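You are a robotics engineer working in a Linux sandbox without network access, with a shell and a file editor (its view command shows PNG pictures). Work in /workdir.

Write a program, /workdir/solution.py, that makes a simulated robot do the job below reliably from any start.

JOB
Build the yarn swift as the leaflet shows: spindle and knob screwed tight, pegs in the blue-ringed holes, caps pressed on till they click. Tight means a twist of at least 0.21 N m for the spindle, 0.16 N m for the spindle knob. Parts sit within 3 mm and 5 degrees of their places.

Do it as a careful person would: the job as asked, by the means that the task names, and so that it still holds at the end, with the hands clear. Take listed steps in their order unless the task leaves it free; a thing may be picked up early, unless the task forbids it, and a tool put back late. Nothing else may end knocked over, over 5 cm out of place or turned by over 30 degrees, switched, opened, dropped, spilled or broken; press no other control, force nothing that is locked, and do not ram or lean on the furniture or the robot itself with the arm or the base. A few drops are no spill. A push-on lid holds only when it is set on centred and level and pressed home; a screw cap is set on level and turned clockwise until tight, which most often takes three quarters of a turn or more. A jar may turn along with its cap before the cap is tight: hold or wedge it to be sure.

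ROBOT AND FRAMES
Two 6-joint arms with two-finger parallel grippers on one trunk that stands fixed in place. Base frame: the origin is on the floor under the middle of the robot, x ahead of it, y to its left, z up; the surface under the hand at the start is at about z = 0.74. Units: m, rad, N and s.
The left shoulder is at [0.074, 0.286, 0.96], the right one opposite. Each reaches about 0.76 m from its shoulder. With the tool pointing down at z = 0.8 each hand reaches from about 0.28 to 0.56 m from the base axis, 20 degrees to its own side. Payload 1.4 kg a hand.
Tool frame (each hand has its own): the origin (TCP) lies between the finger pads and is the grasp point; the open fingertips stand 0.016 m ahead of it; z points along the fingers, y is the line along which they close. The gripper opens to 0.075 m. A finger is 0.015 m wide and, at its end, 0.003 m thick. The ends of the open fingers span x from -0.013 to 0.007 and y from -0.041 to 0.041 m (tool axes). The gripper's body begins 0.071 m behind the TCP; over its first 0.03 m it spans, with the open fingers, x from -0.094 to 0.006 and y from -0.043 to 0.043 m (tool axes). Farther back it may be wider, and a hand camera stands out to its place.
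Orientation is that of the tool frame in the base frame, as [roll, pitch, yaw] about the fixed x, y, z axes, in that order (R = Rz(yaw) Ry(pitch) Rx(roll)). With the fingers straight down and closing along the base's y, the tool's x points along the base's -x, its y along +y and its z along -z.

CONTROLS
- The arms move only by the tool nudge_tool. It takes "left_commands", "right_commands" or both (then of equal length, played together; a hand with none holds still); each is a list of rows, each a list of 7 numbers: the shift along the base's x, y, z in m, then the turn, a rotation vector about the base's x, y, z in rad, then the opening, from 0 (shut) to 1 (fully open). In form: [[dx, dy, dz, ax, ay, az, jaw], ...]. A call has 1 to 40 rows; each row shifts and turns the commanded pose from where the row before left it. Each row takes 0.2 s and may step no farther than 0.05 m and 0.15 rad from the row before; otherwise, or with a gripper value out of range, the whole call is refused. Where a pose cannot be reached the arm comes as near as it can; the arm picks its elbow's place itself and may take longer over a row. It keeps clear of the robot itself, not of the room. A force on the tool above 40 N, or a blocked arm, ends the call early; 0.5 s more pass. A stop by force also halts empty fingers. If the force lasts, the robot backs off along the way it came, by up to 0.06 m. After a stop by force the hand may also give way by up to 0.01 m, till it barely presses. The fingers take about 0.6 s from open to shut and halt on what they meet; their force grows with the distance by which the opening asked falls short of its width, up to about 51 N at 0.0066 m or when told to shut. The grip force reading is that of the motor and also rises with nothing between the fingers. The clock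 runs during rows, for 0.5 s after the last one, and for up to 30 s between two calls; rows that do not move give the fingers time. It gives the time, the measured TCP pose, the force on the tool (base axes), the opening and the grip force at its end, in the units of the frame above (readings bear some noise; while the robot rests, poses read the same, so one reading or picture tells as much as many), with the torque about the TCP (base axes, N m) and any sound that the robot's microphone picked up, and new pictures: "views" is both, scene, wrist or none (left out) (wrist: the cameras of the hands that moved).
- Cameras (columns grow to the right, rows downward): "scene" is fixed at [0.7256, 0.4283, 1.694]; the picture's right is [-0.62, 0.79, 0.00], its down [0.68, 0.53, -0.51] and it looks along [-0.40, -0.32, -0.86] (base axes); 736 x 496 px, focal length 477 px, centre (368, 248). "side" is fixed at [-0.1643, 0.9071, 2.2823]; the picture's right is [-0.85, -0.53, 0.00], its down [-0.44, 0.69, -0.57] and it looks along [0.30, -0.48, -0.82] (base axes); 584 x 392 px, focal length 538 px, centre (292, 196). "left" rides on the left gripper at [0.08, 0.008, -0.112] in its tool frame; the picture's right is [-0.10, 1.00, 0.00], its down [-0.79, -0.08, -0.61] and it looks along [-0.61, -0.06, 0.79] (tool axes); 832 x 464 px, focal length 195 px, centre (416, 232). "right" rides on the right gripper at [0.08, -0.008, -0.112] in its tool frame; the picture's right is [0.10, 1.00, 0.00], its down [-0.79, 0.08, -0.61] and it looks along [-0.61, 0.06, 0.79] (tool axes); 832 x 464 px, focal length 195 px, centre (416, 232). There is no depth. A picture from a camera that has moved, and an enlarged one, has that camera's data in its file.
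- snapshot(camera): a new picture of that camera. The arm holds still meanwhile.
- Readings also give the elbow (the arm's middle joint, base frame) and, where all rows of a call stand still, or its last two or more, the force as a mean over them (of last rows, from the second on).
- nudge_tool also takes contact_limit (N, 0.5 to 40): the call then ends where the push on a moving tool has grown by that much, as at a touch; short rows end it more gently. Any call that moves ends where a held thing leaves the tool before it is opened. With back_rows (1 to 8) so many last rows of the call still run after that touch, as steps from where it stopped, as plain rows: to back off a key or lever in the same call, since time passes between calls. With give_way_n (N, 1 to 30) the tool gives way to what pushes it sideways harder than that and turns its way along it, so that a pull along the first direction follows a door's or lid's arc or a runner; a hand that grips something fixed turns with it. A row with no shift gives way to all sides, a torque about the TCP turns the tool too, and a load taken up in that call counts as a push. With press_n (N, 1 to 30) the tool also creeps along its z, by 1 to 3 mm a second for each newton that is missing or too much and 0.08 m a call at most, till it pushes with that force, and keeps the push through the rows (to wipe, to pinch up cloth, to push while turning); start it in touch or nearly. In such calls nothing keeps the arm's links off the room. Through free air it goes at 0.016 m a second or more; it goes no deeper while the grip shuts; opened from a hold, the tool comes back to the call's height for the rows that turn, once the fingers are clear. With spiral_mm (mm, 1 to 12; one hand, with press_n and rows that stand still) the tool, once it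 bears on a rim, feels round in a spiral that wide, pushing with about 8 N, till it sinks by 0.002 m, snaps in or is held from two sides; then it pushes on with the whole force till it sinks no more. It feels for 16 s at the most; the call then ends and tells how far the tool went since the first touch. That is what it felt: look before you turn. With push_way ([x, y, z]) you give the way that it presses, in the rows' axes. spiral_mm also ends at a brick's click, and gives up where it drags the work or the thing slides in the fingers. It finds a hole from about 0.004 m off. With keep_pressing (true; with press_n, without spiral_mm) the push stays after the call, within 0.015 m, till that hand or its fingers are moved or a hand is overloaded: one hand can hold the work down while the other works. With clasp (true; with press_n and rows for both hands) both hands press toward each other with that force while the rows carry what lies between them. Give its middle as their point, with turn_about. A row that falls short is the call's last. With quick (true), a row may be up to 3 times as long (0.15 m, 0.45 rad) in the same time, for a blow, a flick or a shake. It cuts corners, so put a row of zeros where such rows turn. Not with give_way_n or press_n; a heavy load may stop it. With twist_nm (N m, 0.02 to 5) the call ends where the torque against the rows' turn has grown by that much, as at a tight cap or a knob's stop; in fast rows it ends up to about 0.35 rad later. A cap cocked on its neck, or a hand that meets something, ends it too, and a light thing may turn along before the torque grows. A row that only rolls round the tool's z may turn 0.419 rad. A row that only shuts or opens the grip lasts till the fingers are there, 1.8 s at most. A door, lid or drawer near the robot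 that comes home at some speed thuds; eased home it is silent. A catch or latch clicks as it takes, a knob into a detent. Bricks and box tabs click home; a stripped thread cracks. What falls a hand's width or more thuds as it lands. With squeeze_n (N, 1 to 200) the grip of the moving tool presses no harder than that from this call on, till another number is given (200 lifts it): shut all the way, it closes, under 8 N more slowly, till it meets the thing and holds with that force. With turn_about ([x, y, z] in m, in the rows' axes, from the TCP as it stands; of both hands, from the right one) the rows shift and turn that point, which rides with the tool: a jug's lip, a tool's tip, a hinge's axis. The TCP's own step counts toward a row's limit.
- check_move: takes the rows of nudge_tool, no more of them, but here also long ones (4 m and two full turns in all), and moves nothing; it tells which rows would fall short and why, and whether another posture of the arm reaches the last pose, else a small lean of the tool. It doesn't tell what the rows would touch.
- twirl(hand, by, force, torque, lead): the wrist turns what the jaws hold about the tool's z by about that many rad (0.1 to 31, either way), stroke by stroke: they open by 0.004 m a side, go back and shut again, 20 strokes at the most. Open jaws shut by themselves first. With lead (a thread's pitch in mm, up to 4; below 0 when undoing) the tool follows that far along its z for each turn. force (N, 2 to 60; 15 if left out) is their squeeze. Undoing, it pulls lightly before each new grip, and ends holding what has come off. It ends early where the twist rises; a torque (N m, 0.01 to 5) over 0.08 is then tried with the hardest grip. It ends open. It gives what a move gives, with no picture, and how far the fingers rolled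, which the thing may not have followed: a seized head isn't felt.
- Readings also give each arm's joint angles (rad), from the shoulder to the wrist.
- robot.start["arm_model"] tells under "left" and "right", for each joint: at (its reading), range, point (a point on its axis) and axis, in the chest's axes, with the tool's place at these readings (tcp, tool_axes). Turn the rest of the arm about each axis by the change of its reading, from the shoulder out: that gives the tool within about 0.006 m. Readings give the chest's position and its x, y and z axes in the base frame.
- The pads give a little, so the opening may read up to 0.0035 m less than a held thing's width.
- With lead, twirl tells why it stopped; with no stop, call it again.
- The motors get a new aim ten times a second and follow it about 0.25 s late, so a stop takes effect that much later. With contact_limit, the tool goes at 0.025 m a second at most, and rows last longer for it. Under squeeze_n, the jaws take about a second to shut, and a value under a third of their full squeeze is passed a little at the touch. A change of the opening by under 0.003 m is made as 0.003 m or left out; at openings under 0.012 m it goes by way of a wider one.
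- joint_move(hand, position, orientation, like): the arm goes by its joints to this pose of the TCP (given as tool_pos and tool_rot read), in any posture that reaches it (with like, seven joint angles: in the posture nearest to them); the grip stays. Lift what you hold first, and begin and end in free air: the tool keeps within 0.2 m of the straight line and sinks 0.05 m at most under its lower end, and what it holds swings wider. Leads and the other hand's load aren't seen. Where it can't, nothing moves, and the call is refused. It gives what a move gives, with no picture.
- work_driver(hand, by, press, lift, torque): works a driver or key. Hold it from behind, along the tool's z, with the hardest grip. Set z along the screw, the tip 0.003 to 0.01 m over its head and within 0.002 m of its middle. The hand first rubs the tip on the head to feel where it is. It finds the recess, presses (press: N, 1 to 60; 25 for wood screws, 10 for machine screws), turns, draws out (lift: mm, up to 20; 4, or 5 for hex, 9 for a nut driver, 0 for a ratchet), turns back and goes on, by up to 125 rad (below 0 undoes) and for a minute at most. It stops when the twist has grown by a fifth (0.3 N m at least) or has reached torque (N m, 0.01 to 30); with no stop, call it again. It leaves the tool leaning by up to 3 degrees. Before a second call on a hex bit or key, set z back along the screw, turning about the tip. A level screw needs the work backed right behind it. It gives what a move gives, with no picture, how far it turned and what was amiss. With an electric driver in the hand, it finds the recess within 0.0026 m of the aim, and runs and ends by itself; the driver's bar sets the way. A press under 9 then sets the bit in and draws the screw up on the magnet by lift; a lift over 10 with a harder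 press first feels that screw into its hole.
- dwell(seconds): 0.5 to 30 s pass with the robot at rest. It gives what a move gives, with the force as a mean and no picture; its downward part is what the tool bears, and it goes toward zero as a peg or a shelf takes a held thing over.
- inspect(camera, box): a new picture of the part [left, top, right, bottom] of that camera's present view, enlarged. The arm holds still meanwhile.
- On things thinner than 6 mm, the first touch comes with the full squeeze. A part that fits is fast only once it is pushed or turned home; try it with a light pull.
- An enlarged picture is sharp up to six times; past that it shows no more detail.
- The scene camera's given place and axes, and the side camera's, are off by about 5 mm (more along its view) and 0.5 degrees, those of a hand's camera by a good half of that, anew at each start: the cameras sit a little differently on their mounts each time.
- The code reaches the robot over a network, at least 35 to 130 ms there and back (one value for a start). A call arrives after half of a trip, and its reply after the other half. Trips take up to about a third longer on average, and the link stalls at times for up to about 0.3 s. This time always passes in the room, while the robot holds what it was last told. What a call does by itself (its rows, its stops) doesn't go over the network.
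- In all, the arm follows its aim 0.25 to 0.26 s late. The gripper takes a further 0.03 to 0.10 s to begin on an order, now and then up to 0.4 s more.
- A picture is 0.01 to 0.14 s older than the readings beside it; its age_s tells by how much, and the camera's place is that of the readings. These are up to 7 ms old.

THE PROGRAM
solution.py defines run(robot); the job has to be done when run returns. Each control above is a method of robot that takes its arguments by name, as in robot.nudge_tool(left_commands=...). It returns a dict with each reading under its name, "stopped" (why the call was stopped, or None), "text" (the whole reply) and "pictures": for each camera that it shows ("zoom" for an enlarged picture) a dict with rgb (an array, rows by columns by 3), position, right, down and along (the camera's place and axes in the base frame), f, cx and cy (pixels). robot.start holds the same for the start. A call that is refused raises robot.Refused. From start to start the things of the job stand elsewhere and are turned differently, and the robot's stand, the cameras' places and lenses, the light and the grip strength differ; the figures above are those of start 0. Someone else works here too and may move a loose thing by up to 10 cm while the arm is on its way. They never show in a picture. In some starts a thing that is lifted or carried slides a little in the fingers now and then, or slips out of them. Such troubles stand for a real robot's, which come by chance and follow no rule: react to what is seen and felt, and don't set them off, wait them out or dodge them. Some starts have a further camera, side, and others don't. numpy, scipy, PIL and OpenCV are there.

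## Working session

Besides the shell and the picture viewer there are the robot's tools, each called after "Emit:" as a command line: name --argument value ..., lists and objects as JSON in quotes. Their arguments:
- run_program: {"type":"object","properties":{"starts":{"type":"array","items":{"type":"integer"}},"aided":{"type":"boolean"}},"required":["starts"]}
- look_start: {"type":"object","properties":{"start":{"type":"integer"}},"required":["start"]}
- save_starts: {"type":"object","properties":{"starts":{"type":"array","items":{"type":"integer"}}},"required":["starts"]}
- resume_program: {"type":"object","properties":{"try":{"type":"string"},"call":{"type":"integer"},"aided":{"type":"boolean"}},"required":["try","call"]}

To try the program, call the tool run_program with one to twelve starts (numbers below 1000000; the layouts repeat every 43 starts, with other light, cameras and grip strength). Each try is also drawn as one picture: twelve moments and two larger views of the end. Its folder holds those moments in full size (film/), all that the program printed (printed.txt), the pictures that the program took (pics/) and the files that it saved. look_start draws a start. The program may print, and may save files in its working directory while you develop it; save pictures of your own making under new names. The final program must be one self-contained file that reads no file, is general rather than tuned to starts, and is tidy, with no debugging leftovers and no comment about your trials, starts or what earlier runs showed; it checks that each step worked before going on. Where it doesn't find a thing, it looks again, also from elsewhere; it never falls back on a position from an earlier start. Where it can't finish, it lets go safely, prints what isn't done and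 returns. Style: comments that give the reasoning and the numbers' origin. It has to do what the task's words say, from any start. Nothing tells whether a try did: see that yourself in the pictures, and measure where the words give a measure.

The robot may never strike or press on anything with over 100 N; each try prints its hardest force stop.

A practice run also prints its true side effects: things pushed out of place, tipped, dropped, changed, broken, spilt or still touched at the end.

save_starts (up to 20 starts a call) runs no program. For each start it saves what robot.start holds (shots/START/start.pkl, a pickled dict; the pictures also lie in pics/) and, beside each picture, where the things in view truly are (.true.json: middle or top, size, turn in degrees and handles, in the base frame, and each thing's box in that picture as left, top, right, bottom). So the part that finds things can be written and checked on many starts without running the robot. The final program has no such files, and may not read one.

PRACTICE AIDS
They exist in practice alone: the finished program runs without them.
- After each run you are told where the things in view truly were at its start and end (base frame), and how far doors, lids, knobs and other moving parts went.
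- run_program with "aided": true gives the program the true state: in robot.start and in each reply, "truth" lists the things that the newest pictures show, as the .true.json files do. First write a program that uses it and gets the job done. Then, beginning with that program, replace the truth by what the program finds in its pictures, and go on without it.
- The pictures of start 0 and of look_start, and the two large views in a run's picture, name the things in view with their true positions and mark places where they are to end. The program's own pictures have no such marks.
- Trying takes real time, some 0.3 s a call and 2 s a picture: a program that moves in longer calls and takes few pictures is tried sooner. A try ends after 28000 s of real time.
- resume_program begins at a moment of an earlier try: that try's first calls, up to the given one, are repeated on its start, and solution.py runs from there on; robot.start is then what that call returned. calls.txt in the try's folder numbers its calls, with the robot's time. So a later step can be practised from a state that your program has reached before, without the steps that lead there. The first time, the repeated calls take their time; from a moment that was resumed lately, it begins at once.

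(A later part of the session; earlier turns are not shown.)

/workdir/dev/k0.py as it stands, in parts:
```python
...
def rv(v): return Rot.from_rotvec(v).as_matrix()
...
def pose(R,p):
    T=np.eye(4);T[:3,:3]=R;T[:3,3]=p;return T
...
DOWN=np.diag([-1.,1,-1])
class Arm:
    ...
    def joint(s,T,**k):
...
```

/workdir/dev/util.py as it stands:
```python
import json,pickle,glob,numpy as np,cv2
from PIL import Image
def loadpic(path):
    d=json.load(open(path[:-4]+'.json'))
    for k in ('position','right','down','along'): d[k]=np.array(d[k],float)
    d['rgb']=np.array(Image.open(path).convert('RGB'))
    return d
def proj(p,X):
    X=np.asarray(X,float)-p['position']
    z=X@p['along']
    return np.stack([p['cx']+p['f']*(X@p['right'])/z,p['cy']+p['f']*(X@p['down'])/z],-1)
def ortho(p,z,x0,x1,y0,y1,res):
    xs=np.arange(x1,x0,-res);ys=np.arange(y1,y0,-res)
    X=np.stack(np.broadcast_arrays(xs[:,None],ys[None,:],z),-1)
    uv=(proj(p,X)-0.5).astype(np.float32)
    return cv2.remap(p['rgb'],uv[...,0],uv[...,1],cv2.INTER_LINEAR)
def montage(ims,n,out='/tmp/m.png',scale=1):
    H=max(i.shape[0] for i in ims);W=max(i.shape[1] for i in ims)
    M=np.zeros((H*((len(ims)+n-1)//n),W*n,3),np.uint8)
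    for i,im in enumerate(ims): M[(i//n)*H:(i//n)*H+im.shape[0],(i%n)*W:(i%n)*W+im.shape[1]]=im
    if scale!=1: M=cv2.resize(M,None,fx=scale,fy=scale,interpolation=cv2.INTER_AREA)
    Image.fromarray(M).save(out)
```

View /tmp/m.png

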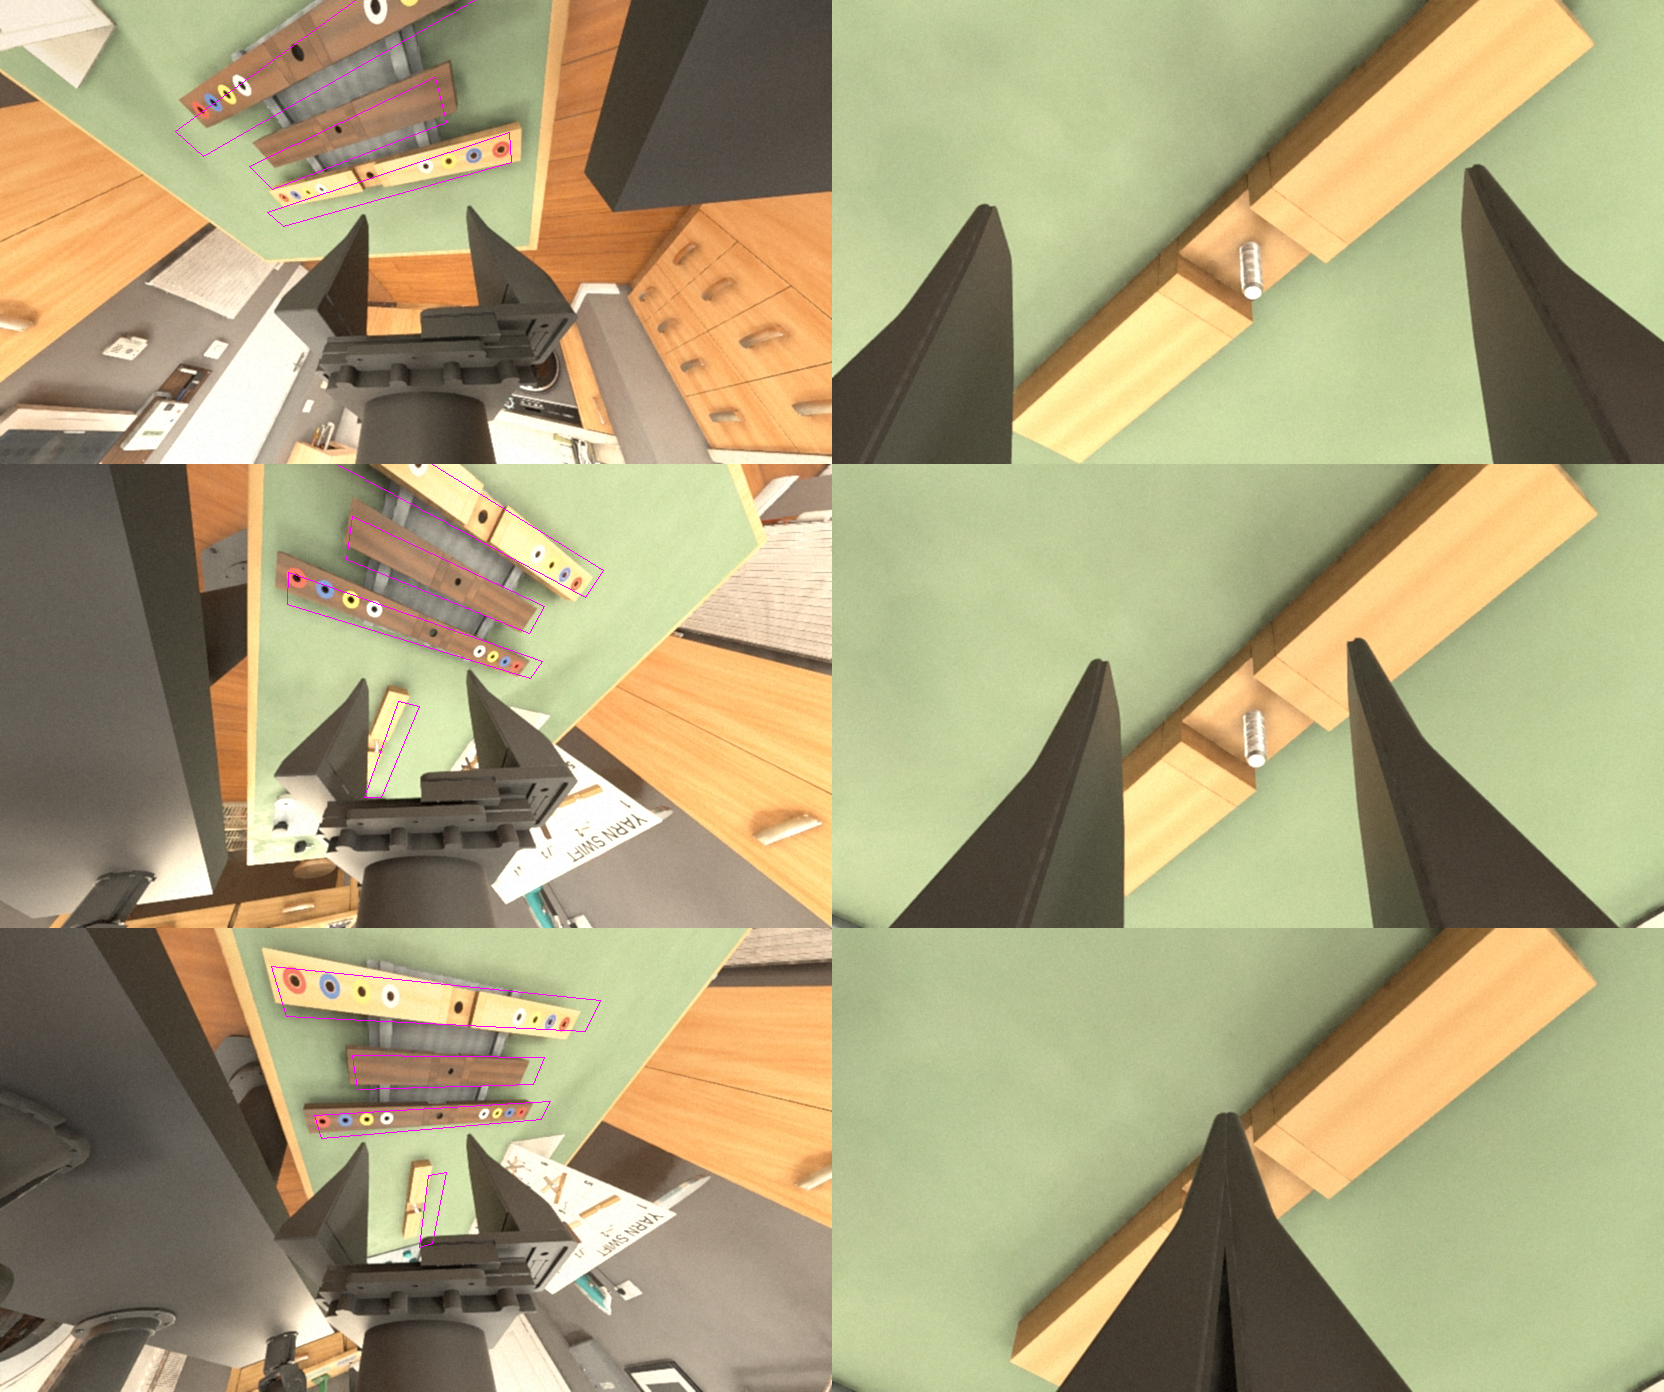

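```bash
cd /workdir; cat > solution.py <<'E'
import sys,pickle,time; sys.path.insert(0,'/workdir/dev')
from k0 import *
def run(robot):
    L=Arm(robot,'left');R=Arm(robot,'right')
    tr={t['name']:t for t in robot.start['truth']}
    log=[]
    def keep(r,**k):
        log.append(dict({a:b for a,b in r.items() if a!='text'},**k)); return r
    keep(robot.start)
    def zoom(cam,p,X,half,tag):
        X=np.array(X)-p['position'];z=X@p['along']
        u=p['cx']+p['f']*(X@p['right'])/z;v=p['cy']+p['f']*(X@p['down'])/z;h=p['f']*half/z
        H,W=p['rgb'].shape[:2]
        box=[max(0,u-h),max(0,v-h*H/W),min(W,u+h),min(H,v+h*H/W)]
        keep(robot.inspect(camera=cam,box=[int(b) for b in box]),tag=tag)
    L.joint(pose(rv([0,0,0.9])@DOWN,[0.22,0.6,0.96]))
    p=robot.start['pictures']['scene']
    for n in ('pale swift foot','dark swift foot','pale swift arm','dark swift arm','spindle','spindle knob','nylon bush','peg cap','skein peg'):
        zoom('scene',p,tr[n]['centre'],0.11,n)
    c=np.array(tr['dark swift foot']['centre'])
    zoom('scene',p,c,0.35,'bars'); zoom('scene',p,c+[0.12,0,0],0.14,'barend'); zoom('scene',p,c+[-0.12,0,0],0.14,'barend')
    zoom('scene',p,tr['peg rack']['centre'] if 'peg rack' in tr else c-[0.04,0.67,0],0.25,'rack')
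    # the left hand from several sides
    for yaw in (0,np.pi/2-0.45,-np.pi/2-0.45):
        for jaw in (1,):
            L.jaw=jaw
            r=L.joint(pose(rv([0,0,yaw])@DOWN,[0.36,0.12,0.88])); keep(r)
            zoom('scene',p,L.T[:3,3]+[0,0,0.1],0.25,'hand')
            if yaw==0:
                r=R.joint(pose(rv([0,0,np.pi/2])@rv([0,-1.0,0])@DOWN,[0.36,-0.08,0.93])); keep(r)
            keep(robot.snapshot(camera='right'),tag='handr')
            q=log[-1]['pictures']['right']; zoom('right',q,L.T[:3,3]+[0,0,0.06],0.27,'handz')
    pickle.dump(log,open('log.pkl','wb'))
E
```

```text
(no output)
```

Emit:
run_program --starts '[7]' --aided true

```text
start 7: the program ran to its end; ended at 20 s after 27 calls; force stops 0; side effects: none; picture: runs/005_start7/film.png
truly, at the start (base frame, m): pale swift foot middle [0.485, 0.032, 0.759], turned 178.0 degrees; dark swift foot middle [0.47, 0.375, 0.768], turned 0.0 degrees; nylon bush middle [0.291, -0.243, 0.754], turned 155.0 degrees; pale swift arm middle [0.47, 0.447, 0.766], turned 0.0 degrees; dark swift arm middle [0.47, 0.303, 0.766], turned 0.0 degrees; skein peg middle [0.54, -0.22, 0.808], turned -90.0 degrees; skein peg middle [0.54, -0.27, 0.808], turned -90.0 degrees; skein peg middle [0.54, -0.32, 0.808], turned -90.0 degrees; skein peg middle [0.54, -0.37, 0.808], turned -90.0 degrees; spindle middle [0.42, -0.313, 0.76], turned -5.0 degrees; spindle knob middle [0.349, -0.416, 0.758], turned 4.0 degrees; peg cap middle [0.47, -0.225, 0.758], turned -90.0 degrees; peg cap middle [0.49, -0.29, 0.758], turned 176.0 degrees; peg cap middle [0.582, -0.355, 0.754], turned 8.0 degrees; peg cap middle [0.405, -0.265, 0.758], turned -90.0 degrees; bar rest middle [0.47, 0.375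, 0.748], turned -90.0 degrees
truly, at the end (base frame, m): pale swift foot middle [0.485, 0.032, 0.759], turned 178.0 degrees; dark swift foot middle [0.47, 0.375, 0.768], turned 0.0 degrees; nylon bush middle [0.291, -0.243, 0.754], turned 155.0 degrees; pale swift arm middle [0.47, 0.447, 0.766], turned 0.0 degrees; dark swift arm middle [0.47, 0.303, 0.766], turned 0.0 degrees; skein peg middle [0.54, -0.22, 0.808], turned -90.0 degrees; skein peg middle [0.54, -0.27, 0.808], turned -90.0 degrees; skein peg middle [0.54, -0.32, 0.808], turned -90.0 degrees; skein peg middle [0.54, -0.37, 0.808], turned -90.0 degrees; spindle middle [0.42, -0.313, 0.76], turned -5.0 degrees; spindle knob middle [0.349, -0.416, 0.758], turned 4.0 degrees; peg cap middle [0.47, -0.225, 0.758], turned -90.0 degrees; peg cap middle [0.49, -0.29, 0.758], turned 176.0 degrees; peg cap middle [0.582, -0.355, 0.754], turned 8.0 degrees; peg cap middle [0.405, -0.265, 0.758], turned -90.0 degrees; bar rest middle [0.47, 0.375, 0.748], turned -90.0 degrees
```

```bash
cd /workdir; cat > /tmp/t.py <<'E'
import sys; sys.path.insert(0,'/workdir/dev')
from util import *
log=pickle.load(open(glob.glob('runs/005_start7/log.pkl')[0],'rb'))
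montage([l['pictures']['zoom']['rgb'] for t in ('hand','handz') for l in log if l.get('tag')==t],3,scale=0.8)
montage([l['pictures']['zoom']['rgb'] for l in log if l.get('tag') in ('pale swift foot','dark swift foot','spindle','spindle knob','nylon bush','skein peg')],3,'/tmp/m2.png',scale=0.9)
E
python3 /tmp/t.py
```

```text
(no output)
```

View /tmp/m.png

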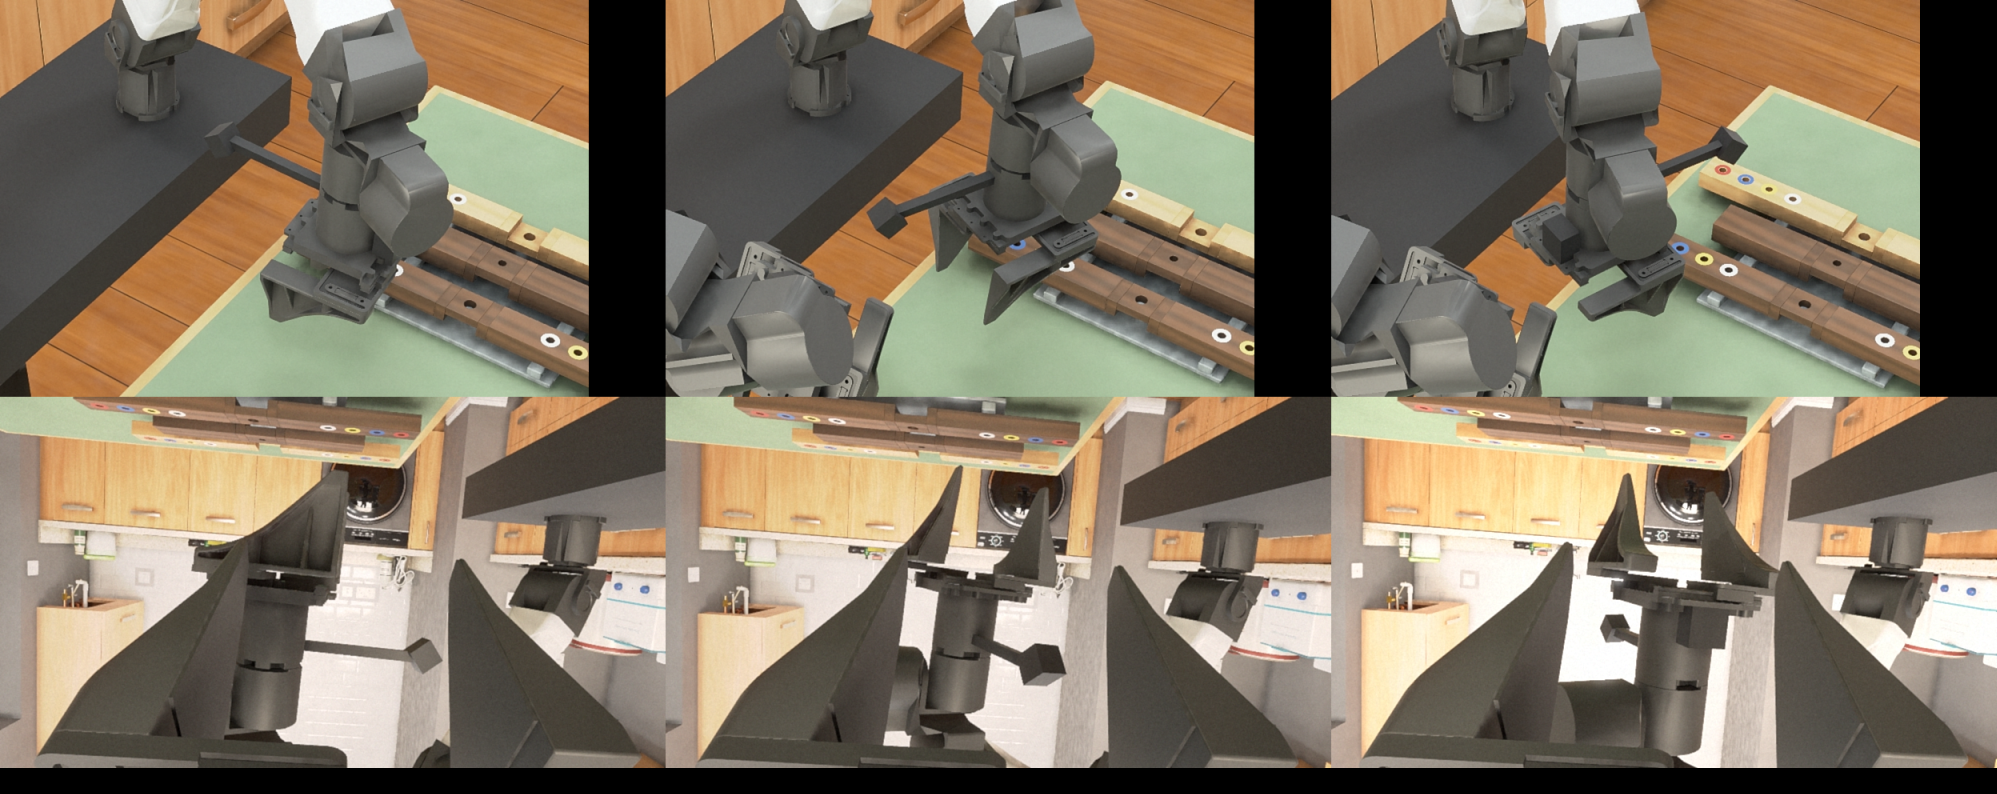

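View /tmp/m2.png

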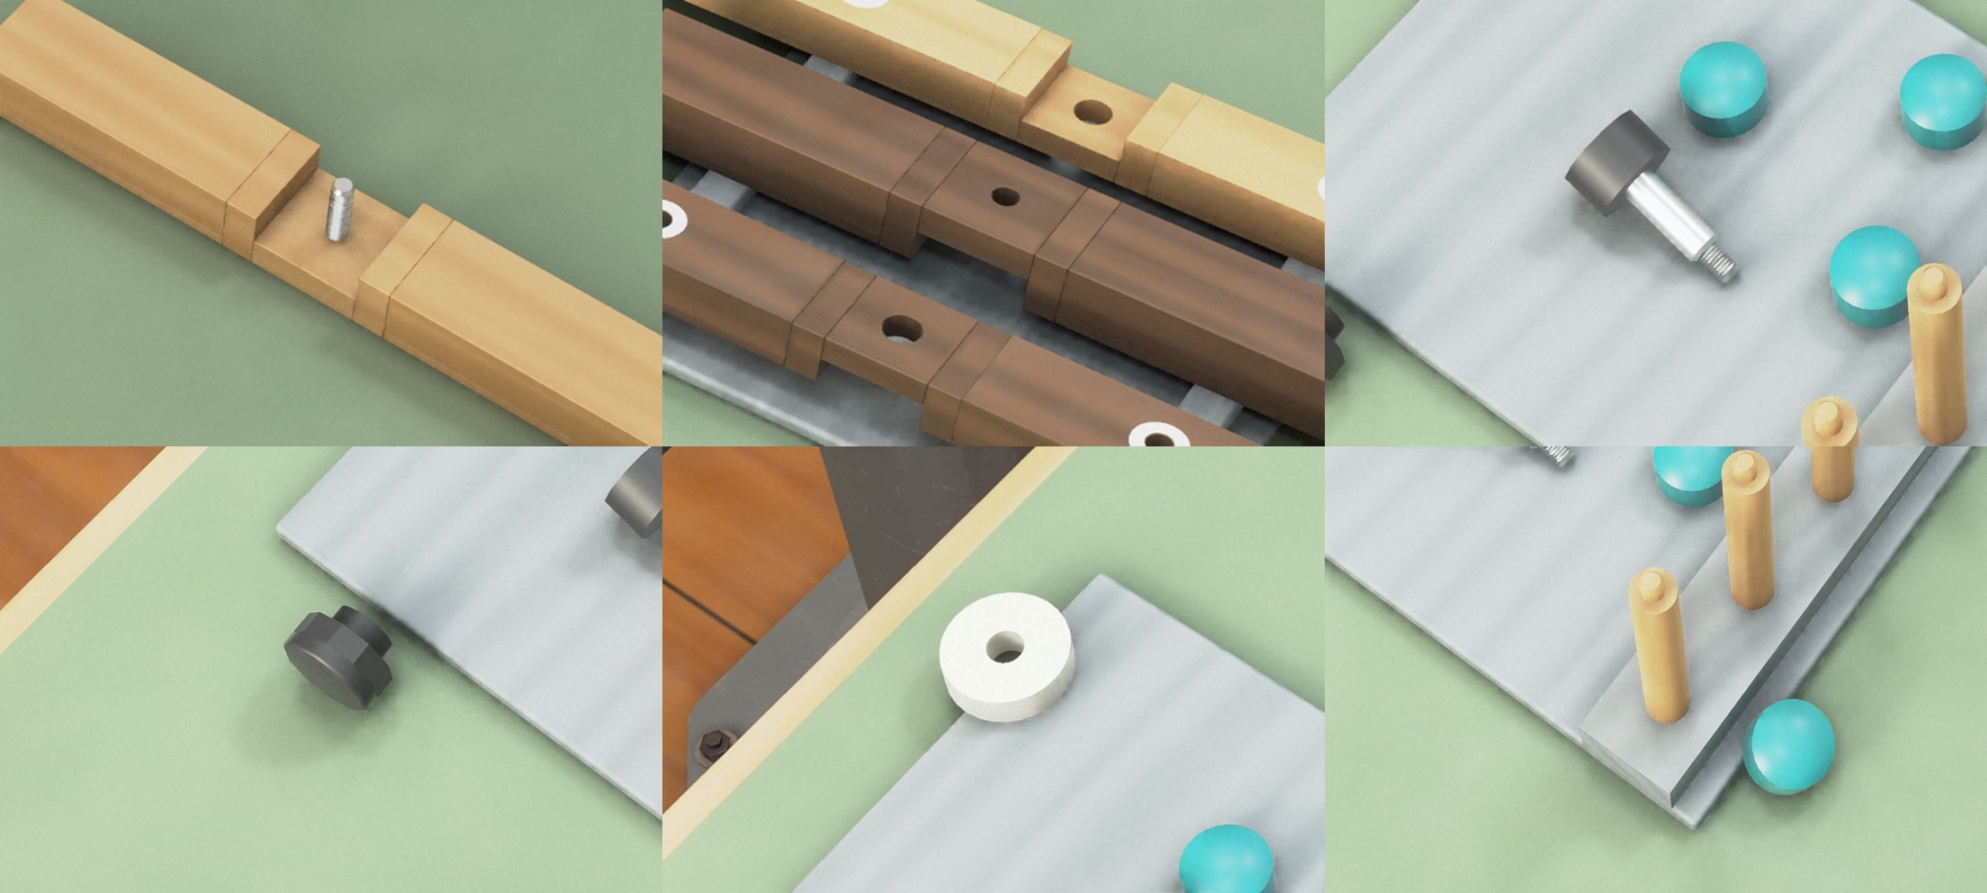

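```bash
cd /workdir; cat >> dev/util.py <<'E'
def planeview(p,o,a,b,ha,hb,res=0.0001,grid=0.005):
    o,a,b=map(lambda v:np.array(v,float),(o,a,b))
    us=np.arange(-ha,ha,res);vs=np.arange(-hb,hb,res)
    X=o+us[None,:,None]*a+vs[:,None,None]*b
    uv=(proj(p,X)-0.5).astype(np.float32)
    im=cv2.remap(p['rgb'],uv[...,0],uv[...,1],cv2.INTER_CUBIC)
    for k in range(-100,100):
        i=int(round((k*grid+ha)/res)); j=int(round((k*grid+hb)/res))
        c=(255,0,0) if k==0 else (255,0,255) if k%2==0 else (0,0,255)
        if 0<=i<im.shape[1]: im[::6,i]=c
        if 0<=j<im.shape[0]: im[j,::6]=c
    return im
E
cat > /tmp/t.py <<'E'
import sys; sys.path.insert(0,'/workdir/dev')
from util import *
log=pickle.load(open('runs/005_start7/log.pkl','rb'))
Z={l['tag']:l['pictures']['zoom'] for l in log if 'tag' in l and 'zoom' in l['pictures']}
tr={t['name']:t for t in log[0]['truth']}
def back(p,uv,z):
    d=p['along']+p['right']*(uv[0]-p['cx'])/p['f']+p['down']*(uv[1]-p['cy'])/p['f']
    return p['position']+d*(z-p['position'][2])/d[2]
p=Z['dark swift foot']
ims=[]
o=back(p,((1005-662)/0.9+.5,196.5/0.9+.5),0.78); print(o)
ims.append(planeview(p,o,[1,0,0],[0,1,0],0.04,0.025))
o=back(p,((902-662)/0.9+.5,329/0.9+.5),0.776); print(o)
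ims.append(planeview(p,o,[1,0,0],[0,1,0],0.04,0.025))
p=Z['nylon bush']
o=back(p,((1005-662)/0.9+.5,(647-446.4)/0.9+.5),0.76); print(o)
ims.append(planeview(p,o,[1,0,0],[0,1,0],0.04,0.025))
# upright planes that face the camera
def facing(p,o,axis):
    v=o-p['position'];v/=np.linalg.norm(v);b=np.cross(v,axis);b/=np.linalg.norm(b);return b
p=Z['pale swift foot']
o=back(p,(338/0.9+.5,235/0.9+.5),0.752);print(o)
ims.append(planeview(p,o+[0,0,0.0],[0,0,1],facing(p,o,[0,0,1]),0.04,0.025))
p=Z['skein peg']
o=back(p,((1653-1324.8)/0.9+.5,(590-446.4)/0.9+.5),0.858);print(o)
ims.append(planeview(p,o,[0,0,1],facing(p,o,[0,0,1]),0.04,0.025))
p=Z['spindle']
A=back(p,((1730-1324.8)/0.9+.5,275/0.9+.5),0.7517);B=back(p,((1633-1324.8)/0.9+.5,178/0.9+.5),0.7625);print(A,B,np.linalg.norm(A-B))
ax=(A-B)/np.linalg.norm(A-B)
ims.append(planeview(p,B+ax*0.01,ax,facing(p,B,ax),0.04,0.025))
montage(ims,2)
l=[l for l in log if l.get('tag')=='barend']
p=l[0]['pictures']['zoom']
ims=[planeview(p,[0.47+0.14+0.004,0.303,0.776],[1,0,0],[0,1,0],0.08,0.03)]
montage(ims,1,'/tmp/m2.png')
E
python3 /tmp/t.py
```

```text
[0.47052923 0.37627668 0.78      ]
[0.47038907 0.30473996 0.776     ]
[ 0.29029156 -0.23663943  0.76      ]
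[0.48471074 0.03496576 0.752     ]
[ 0.53733276 -0.36386731  0.858     ]
[ 0.44710714 -0.31036964  0.7517    ] [ 0.40265308 -0.30535104  0.7625    ] 0.046021627046551494
```

View /tmp/m.png

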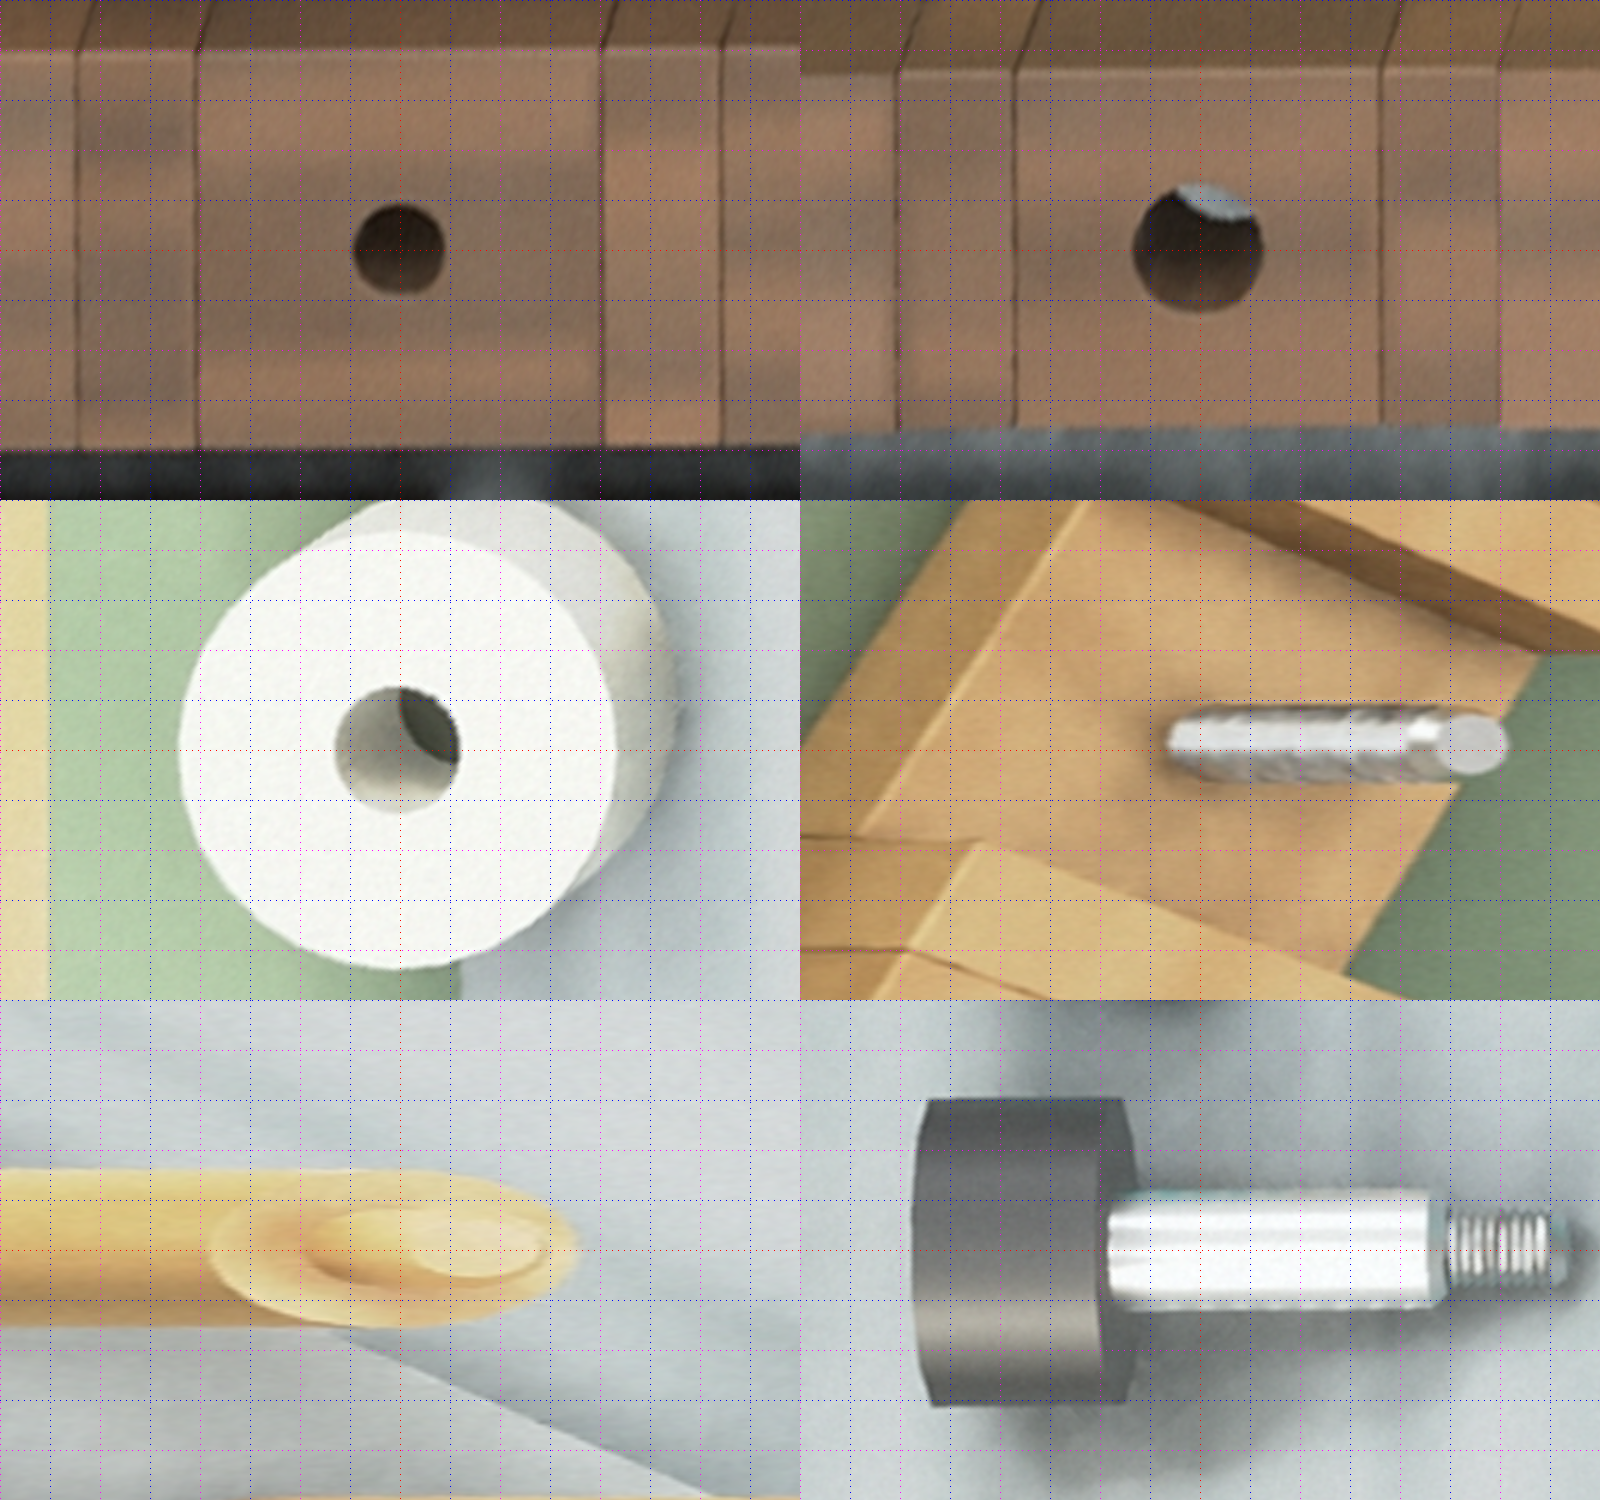

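View /tmp/m2.png

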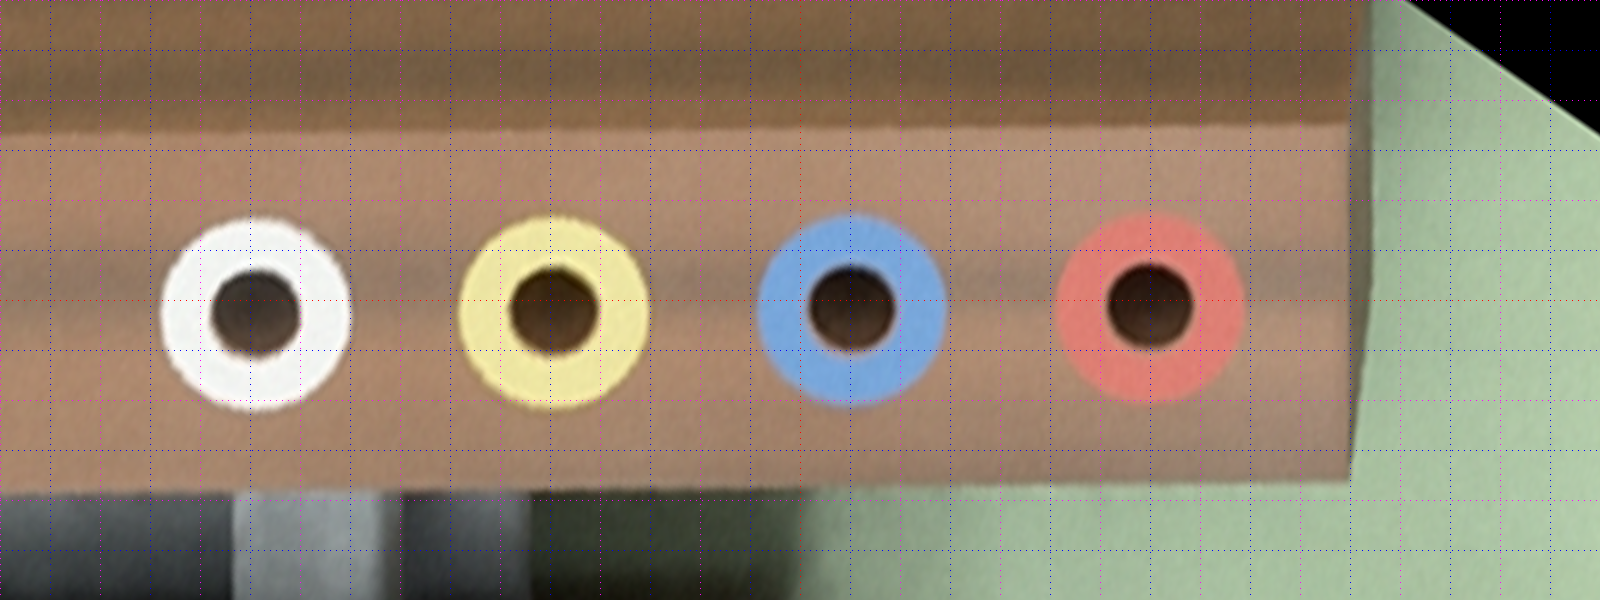

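```bash
cd /workdir
cat > /tmp/t.py <<'E'
import sys; sys.path.insert(0,'/workdir/dev')
from util import *; from k0 import *
def toolcam(st,side):
    p=dict(st['pictures'][side]);R=Rot.from_euler('xyz',st[side+'_tool_rot']).as_matrix();t=np.array(st[side+'_tool_pos'])
    return np.array([R.T@(p['position']-t)]+[R.T@p[k] for k in('right','down','along')])
for side in('left','right'):
    A=np.array([toolcam(pickle.load(open(f'shots/{s}/start.pkl','rb')),side) for s in range(20)])
    print(side,A.mean(0).round(4),A.std(0).max())
    if side=='left':M=A.mean(0)
# mean picture over the starts: the hand stays, the room averages out
ims=[];tips=[]
for s in range(20):
    st=pickle.load(open(f'shots/{s}/start.pkl','rb'));ims.append(st['pictures']['left']['rgb'])
montage([cv2.resize(i[190:260,340:500],None,fx=3,fy=3,interpolation=cv2.INTER_NEAREST) for i in ims[:12]],4,'/tmp/m2.png')
log=pickle.load(open('runs/004_start2/log.pkl','rb'))
p=dict(log[1]['pictures']['left']);p.update(position=M[0],right=M[1],down=M[2],along=M[3])
z=[dict(l['pictures']['zoom'],position=M[0],right=M[1],down=M[2],along=M[3]) for l in log if 'jaw' in l]
o=[planeview(p,[-0.04,y,-0.03],[1,0,0],[0,0,1],0.06,0.06,0.0002,0.01) for y in(-0.0375,0.0375)]
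o+=[planeview(z[0],[0,y,0.0],[1,0,0],[0,0,1],0.03,0.03,0.0001,0.005) for y in(-0.0375,0.0375)]
montage(o,2)
E
python3 /tmp/t.py
```

```text
left [[ 8.010e-02  7.900e-03 -1.121e-01]
 [-9.780e-02  9.952e-01 -1.000e-04]
 [-7.872e-01 -7.740e-02 -6.118e-01]
 [-6.089e-01 -5.970e-02  7.910e-01]] 0.0010379169998913148
right [[ 8.010e-02 -7.900e-03 -1.119e-01]
 [ 9.720e-02  9.953e-01 -2.000e-04]
 [-7.872e-01  7.680e-02 -6.119e-01]
 [-6.090e-01  5.960e-02  7.909e-01]] 0.0011676964842228107
```

View /tmp/m2.png

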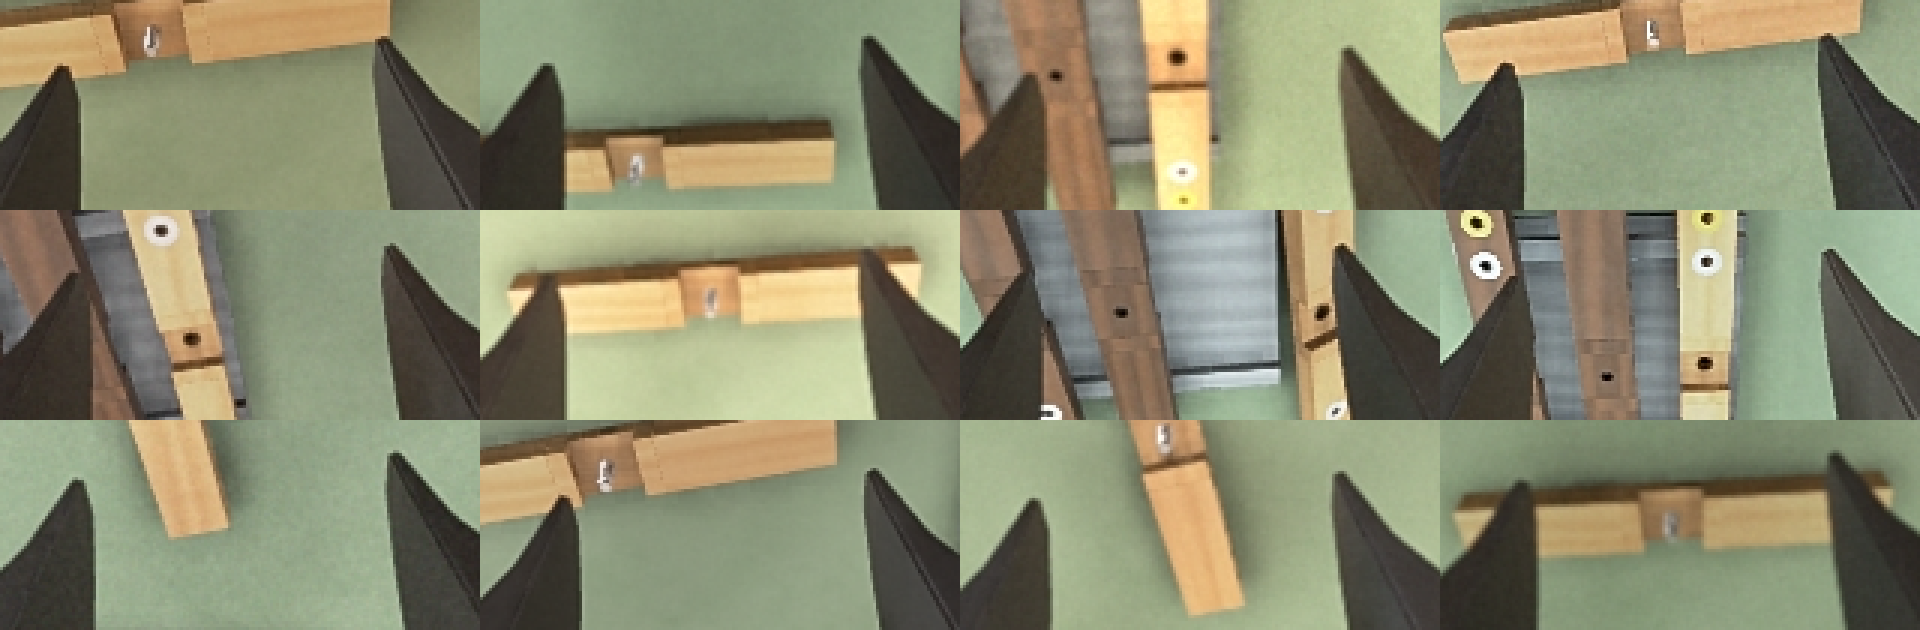

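View /tmp/m.png

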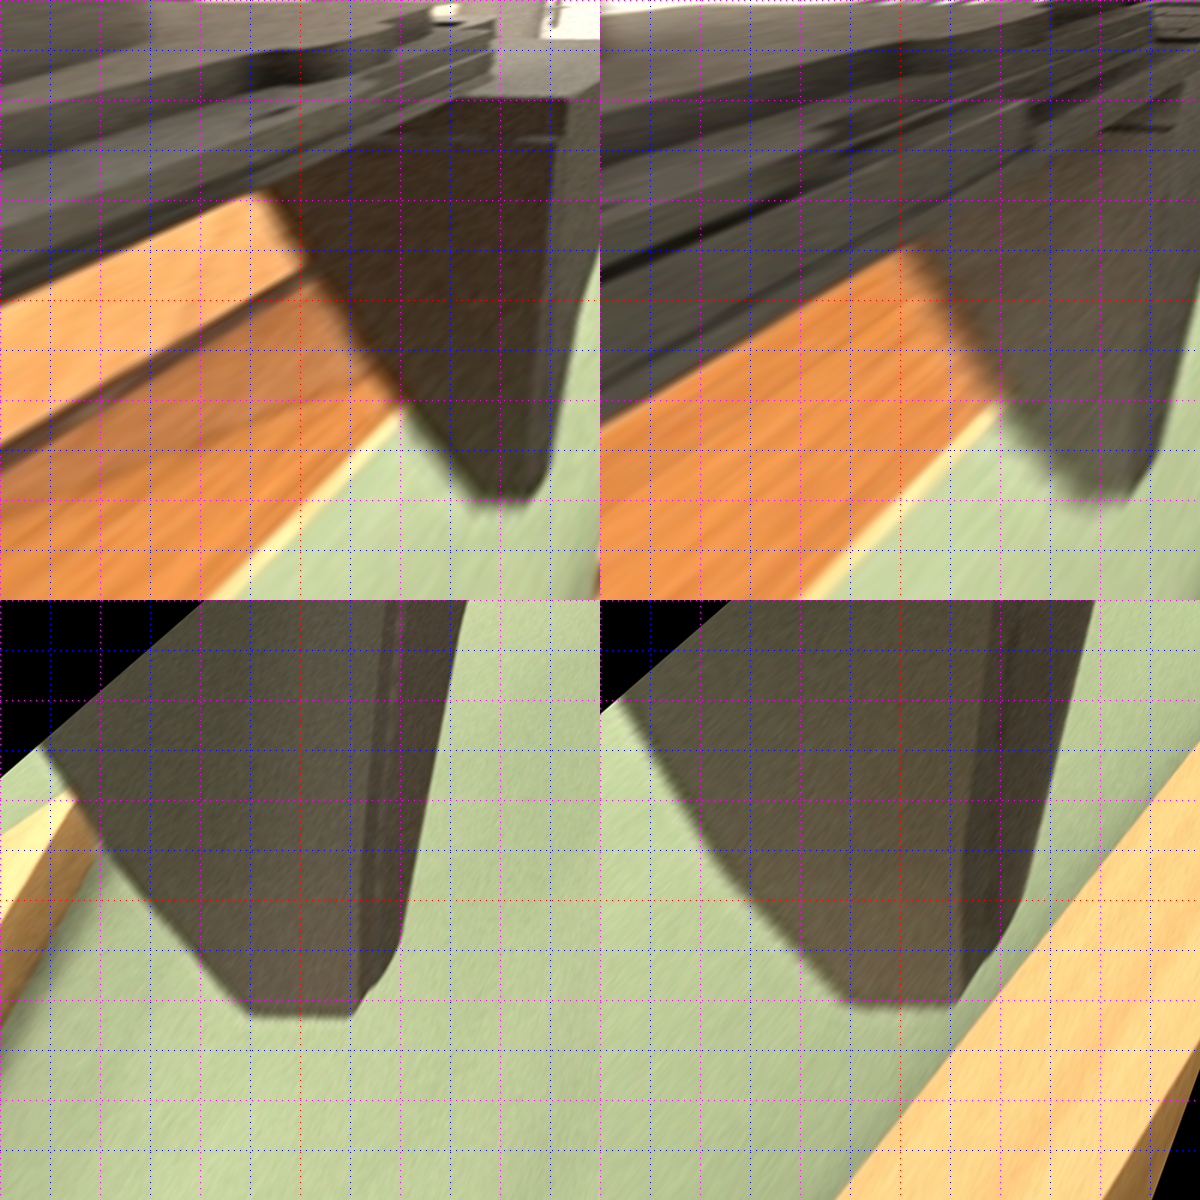

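```bash
cd /workdir; cat > /tmp/t.py <<'E'
import sys; sys.path.insert(0,'/workdir/dev')
from util import *; from k0 import *
M={'left':np.array([[.08,.008,-.112],[-.0975,.9952,0],[-.7872,-.0771,-.6118],[-.609,-.0597,.791]]),'right':np.array([[.08,-.008,-.112],[.0975,.9952,0],[-.7872,.0771,-.6118],[-.609,.0597,.791]])}
out=[]
for side in M:
    m=np.mean([(cv2.resize(pickle.load(open(f'shots/{s}/start.pkl','rb'))['pictures'][side]['rgb'],None,fx=1,fy=1).max(2)<105)*255. for s in range(20)],0)
    p=dict(rgb=np.repeat(m[...,None],3,2).astype(np.uint8),f=195.1,cx=416,cy=232,position=M[side][0],right=M[side][1],down=M[side][2],along=M[side][3])
    y=-0.0375 if side=='left' else 0.0375
    im=planeview(p,[0,y,0.0],[1,0,0],[0,0,1],0.03,0.03,0.0001,0.005)
    im[np.abs(im.astype(int).mean(2)-128)<5]=(0,255,0)
    out.append(im)
    im=planeview(p,[0.007,0,-0.04],[0,1,0],[0,0,1],0.09,0.06,0.0002,0.01)
    im[np.abs(im.astype(int).mean(2)-128)<12]=(0,255,0)
    out.append(im)
montage(out,2,scale=0.9)
E
python3 /tmp/t.py
```

```text
(no output)
```

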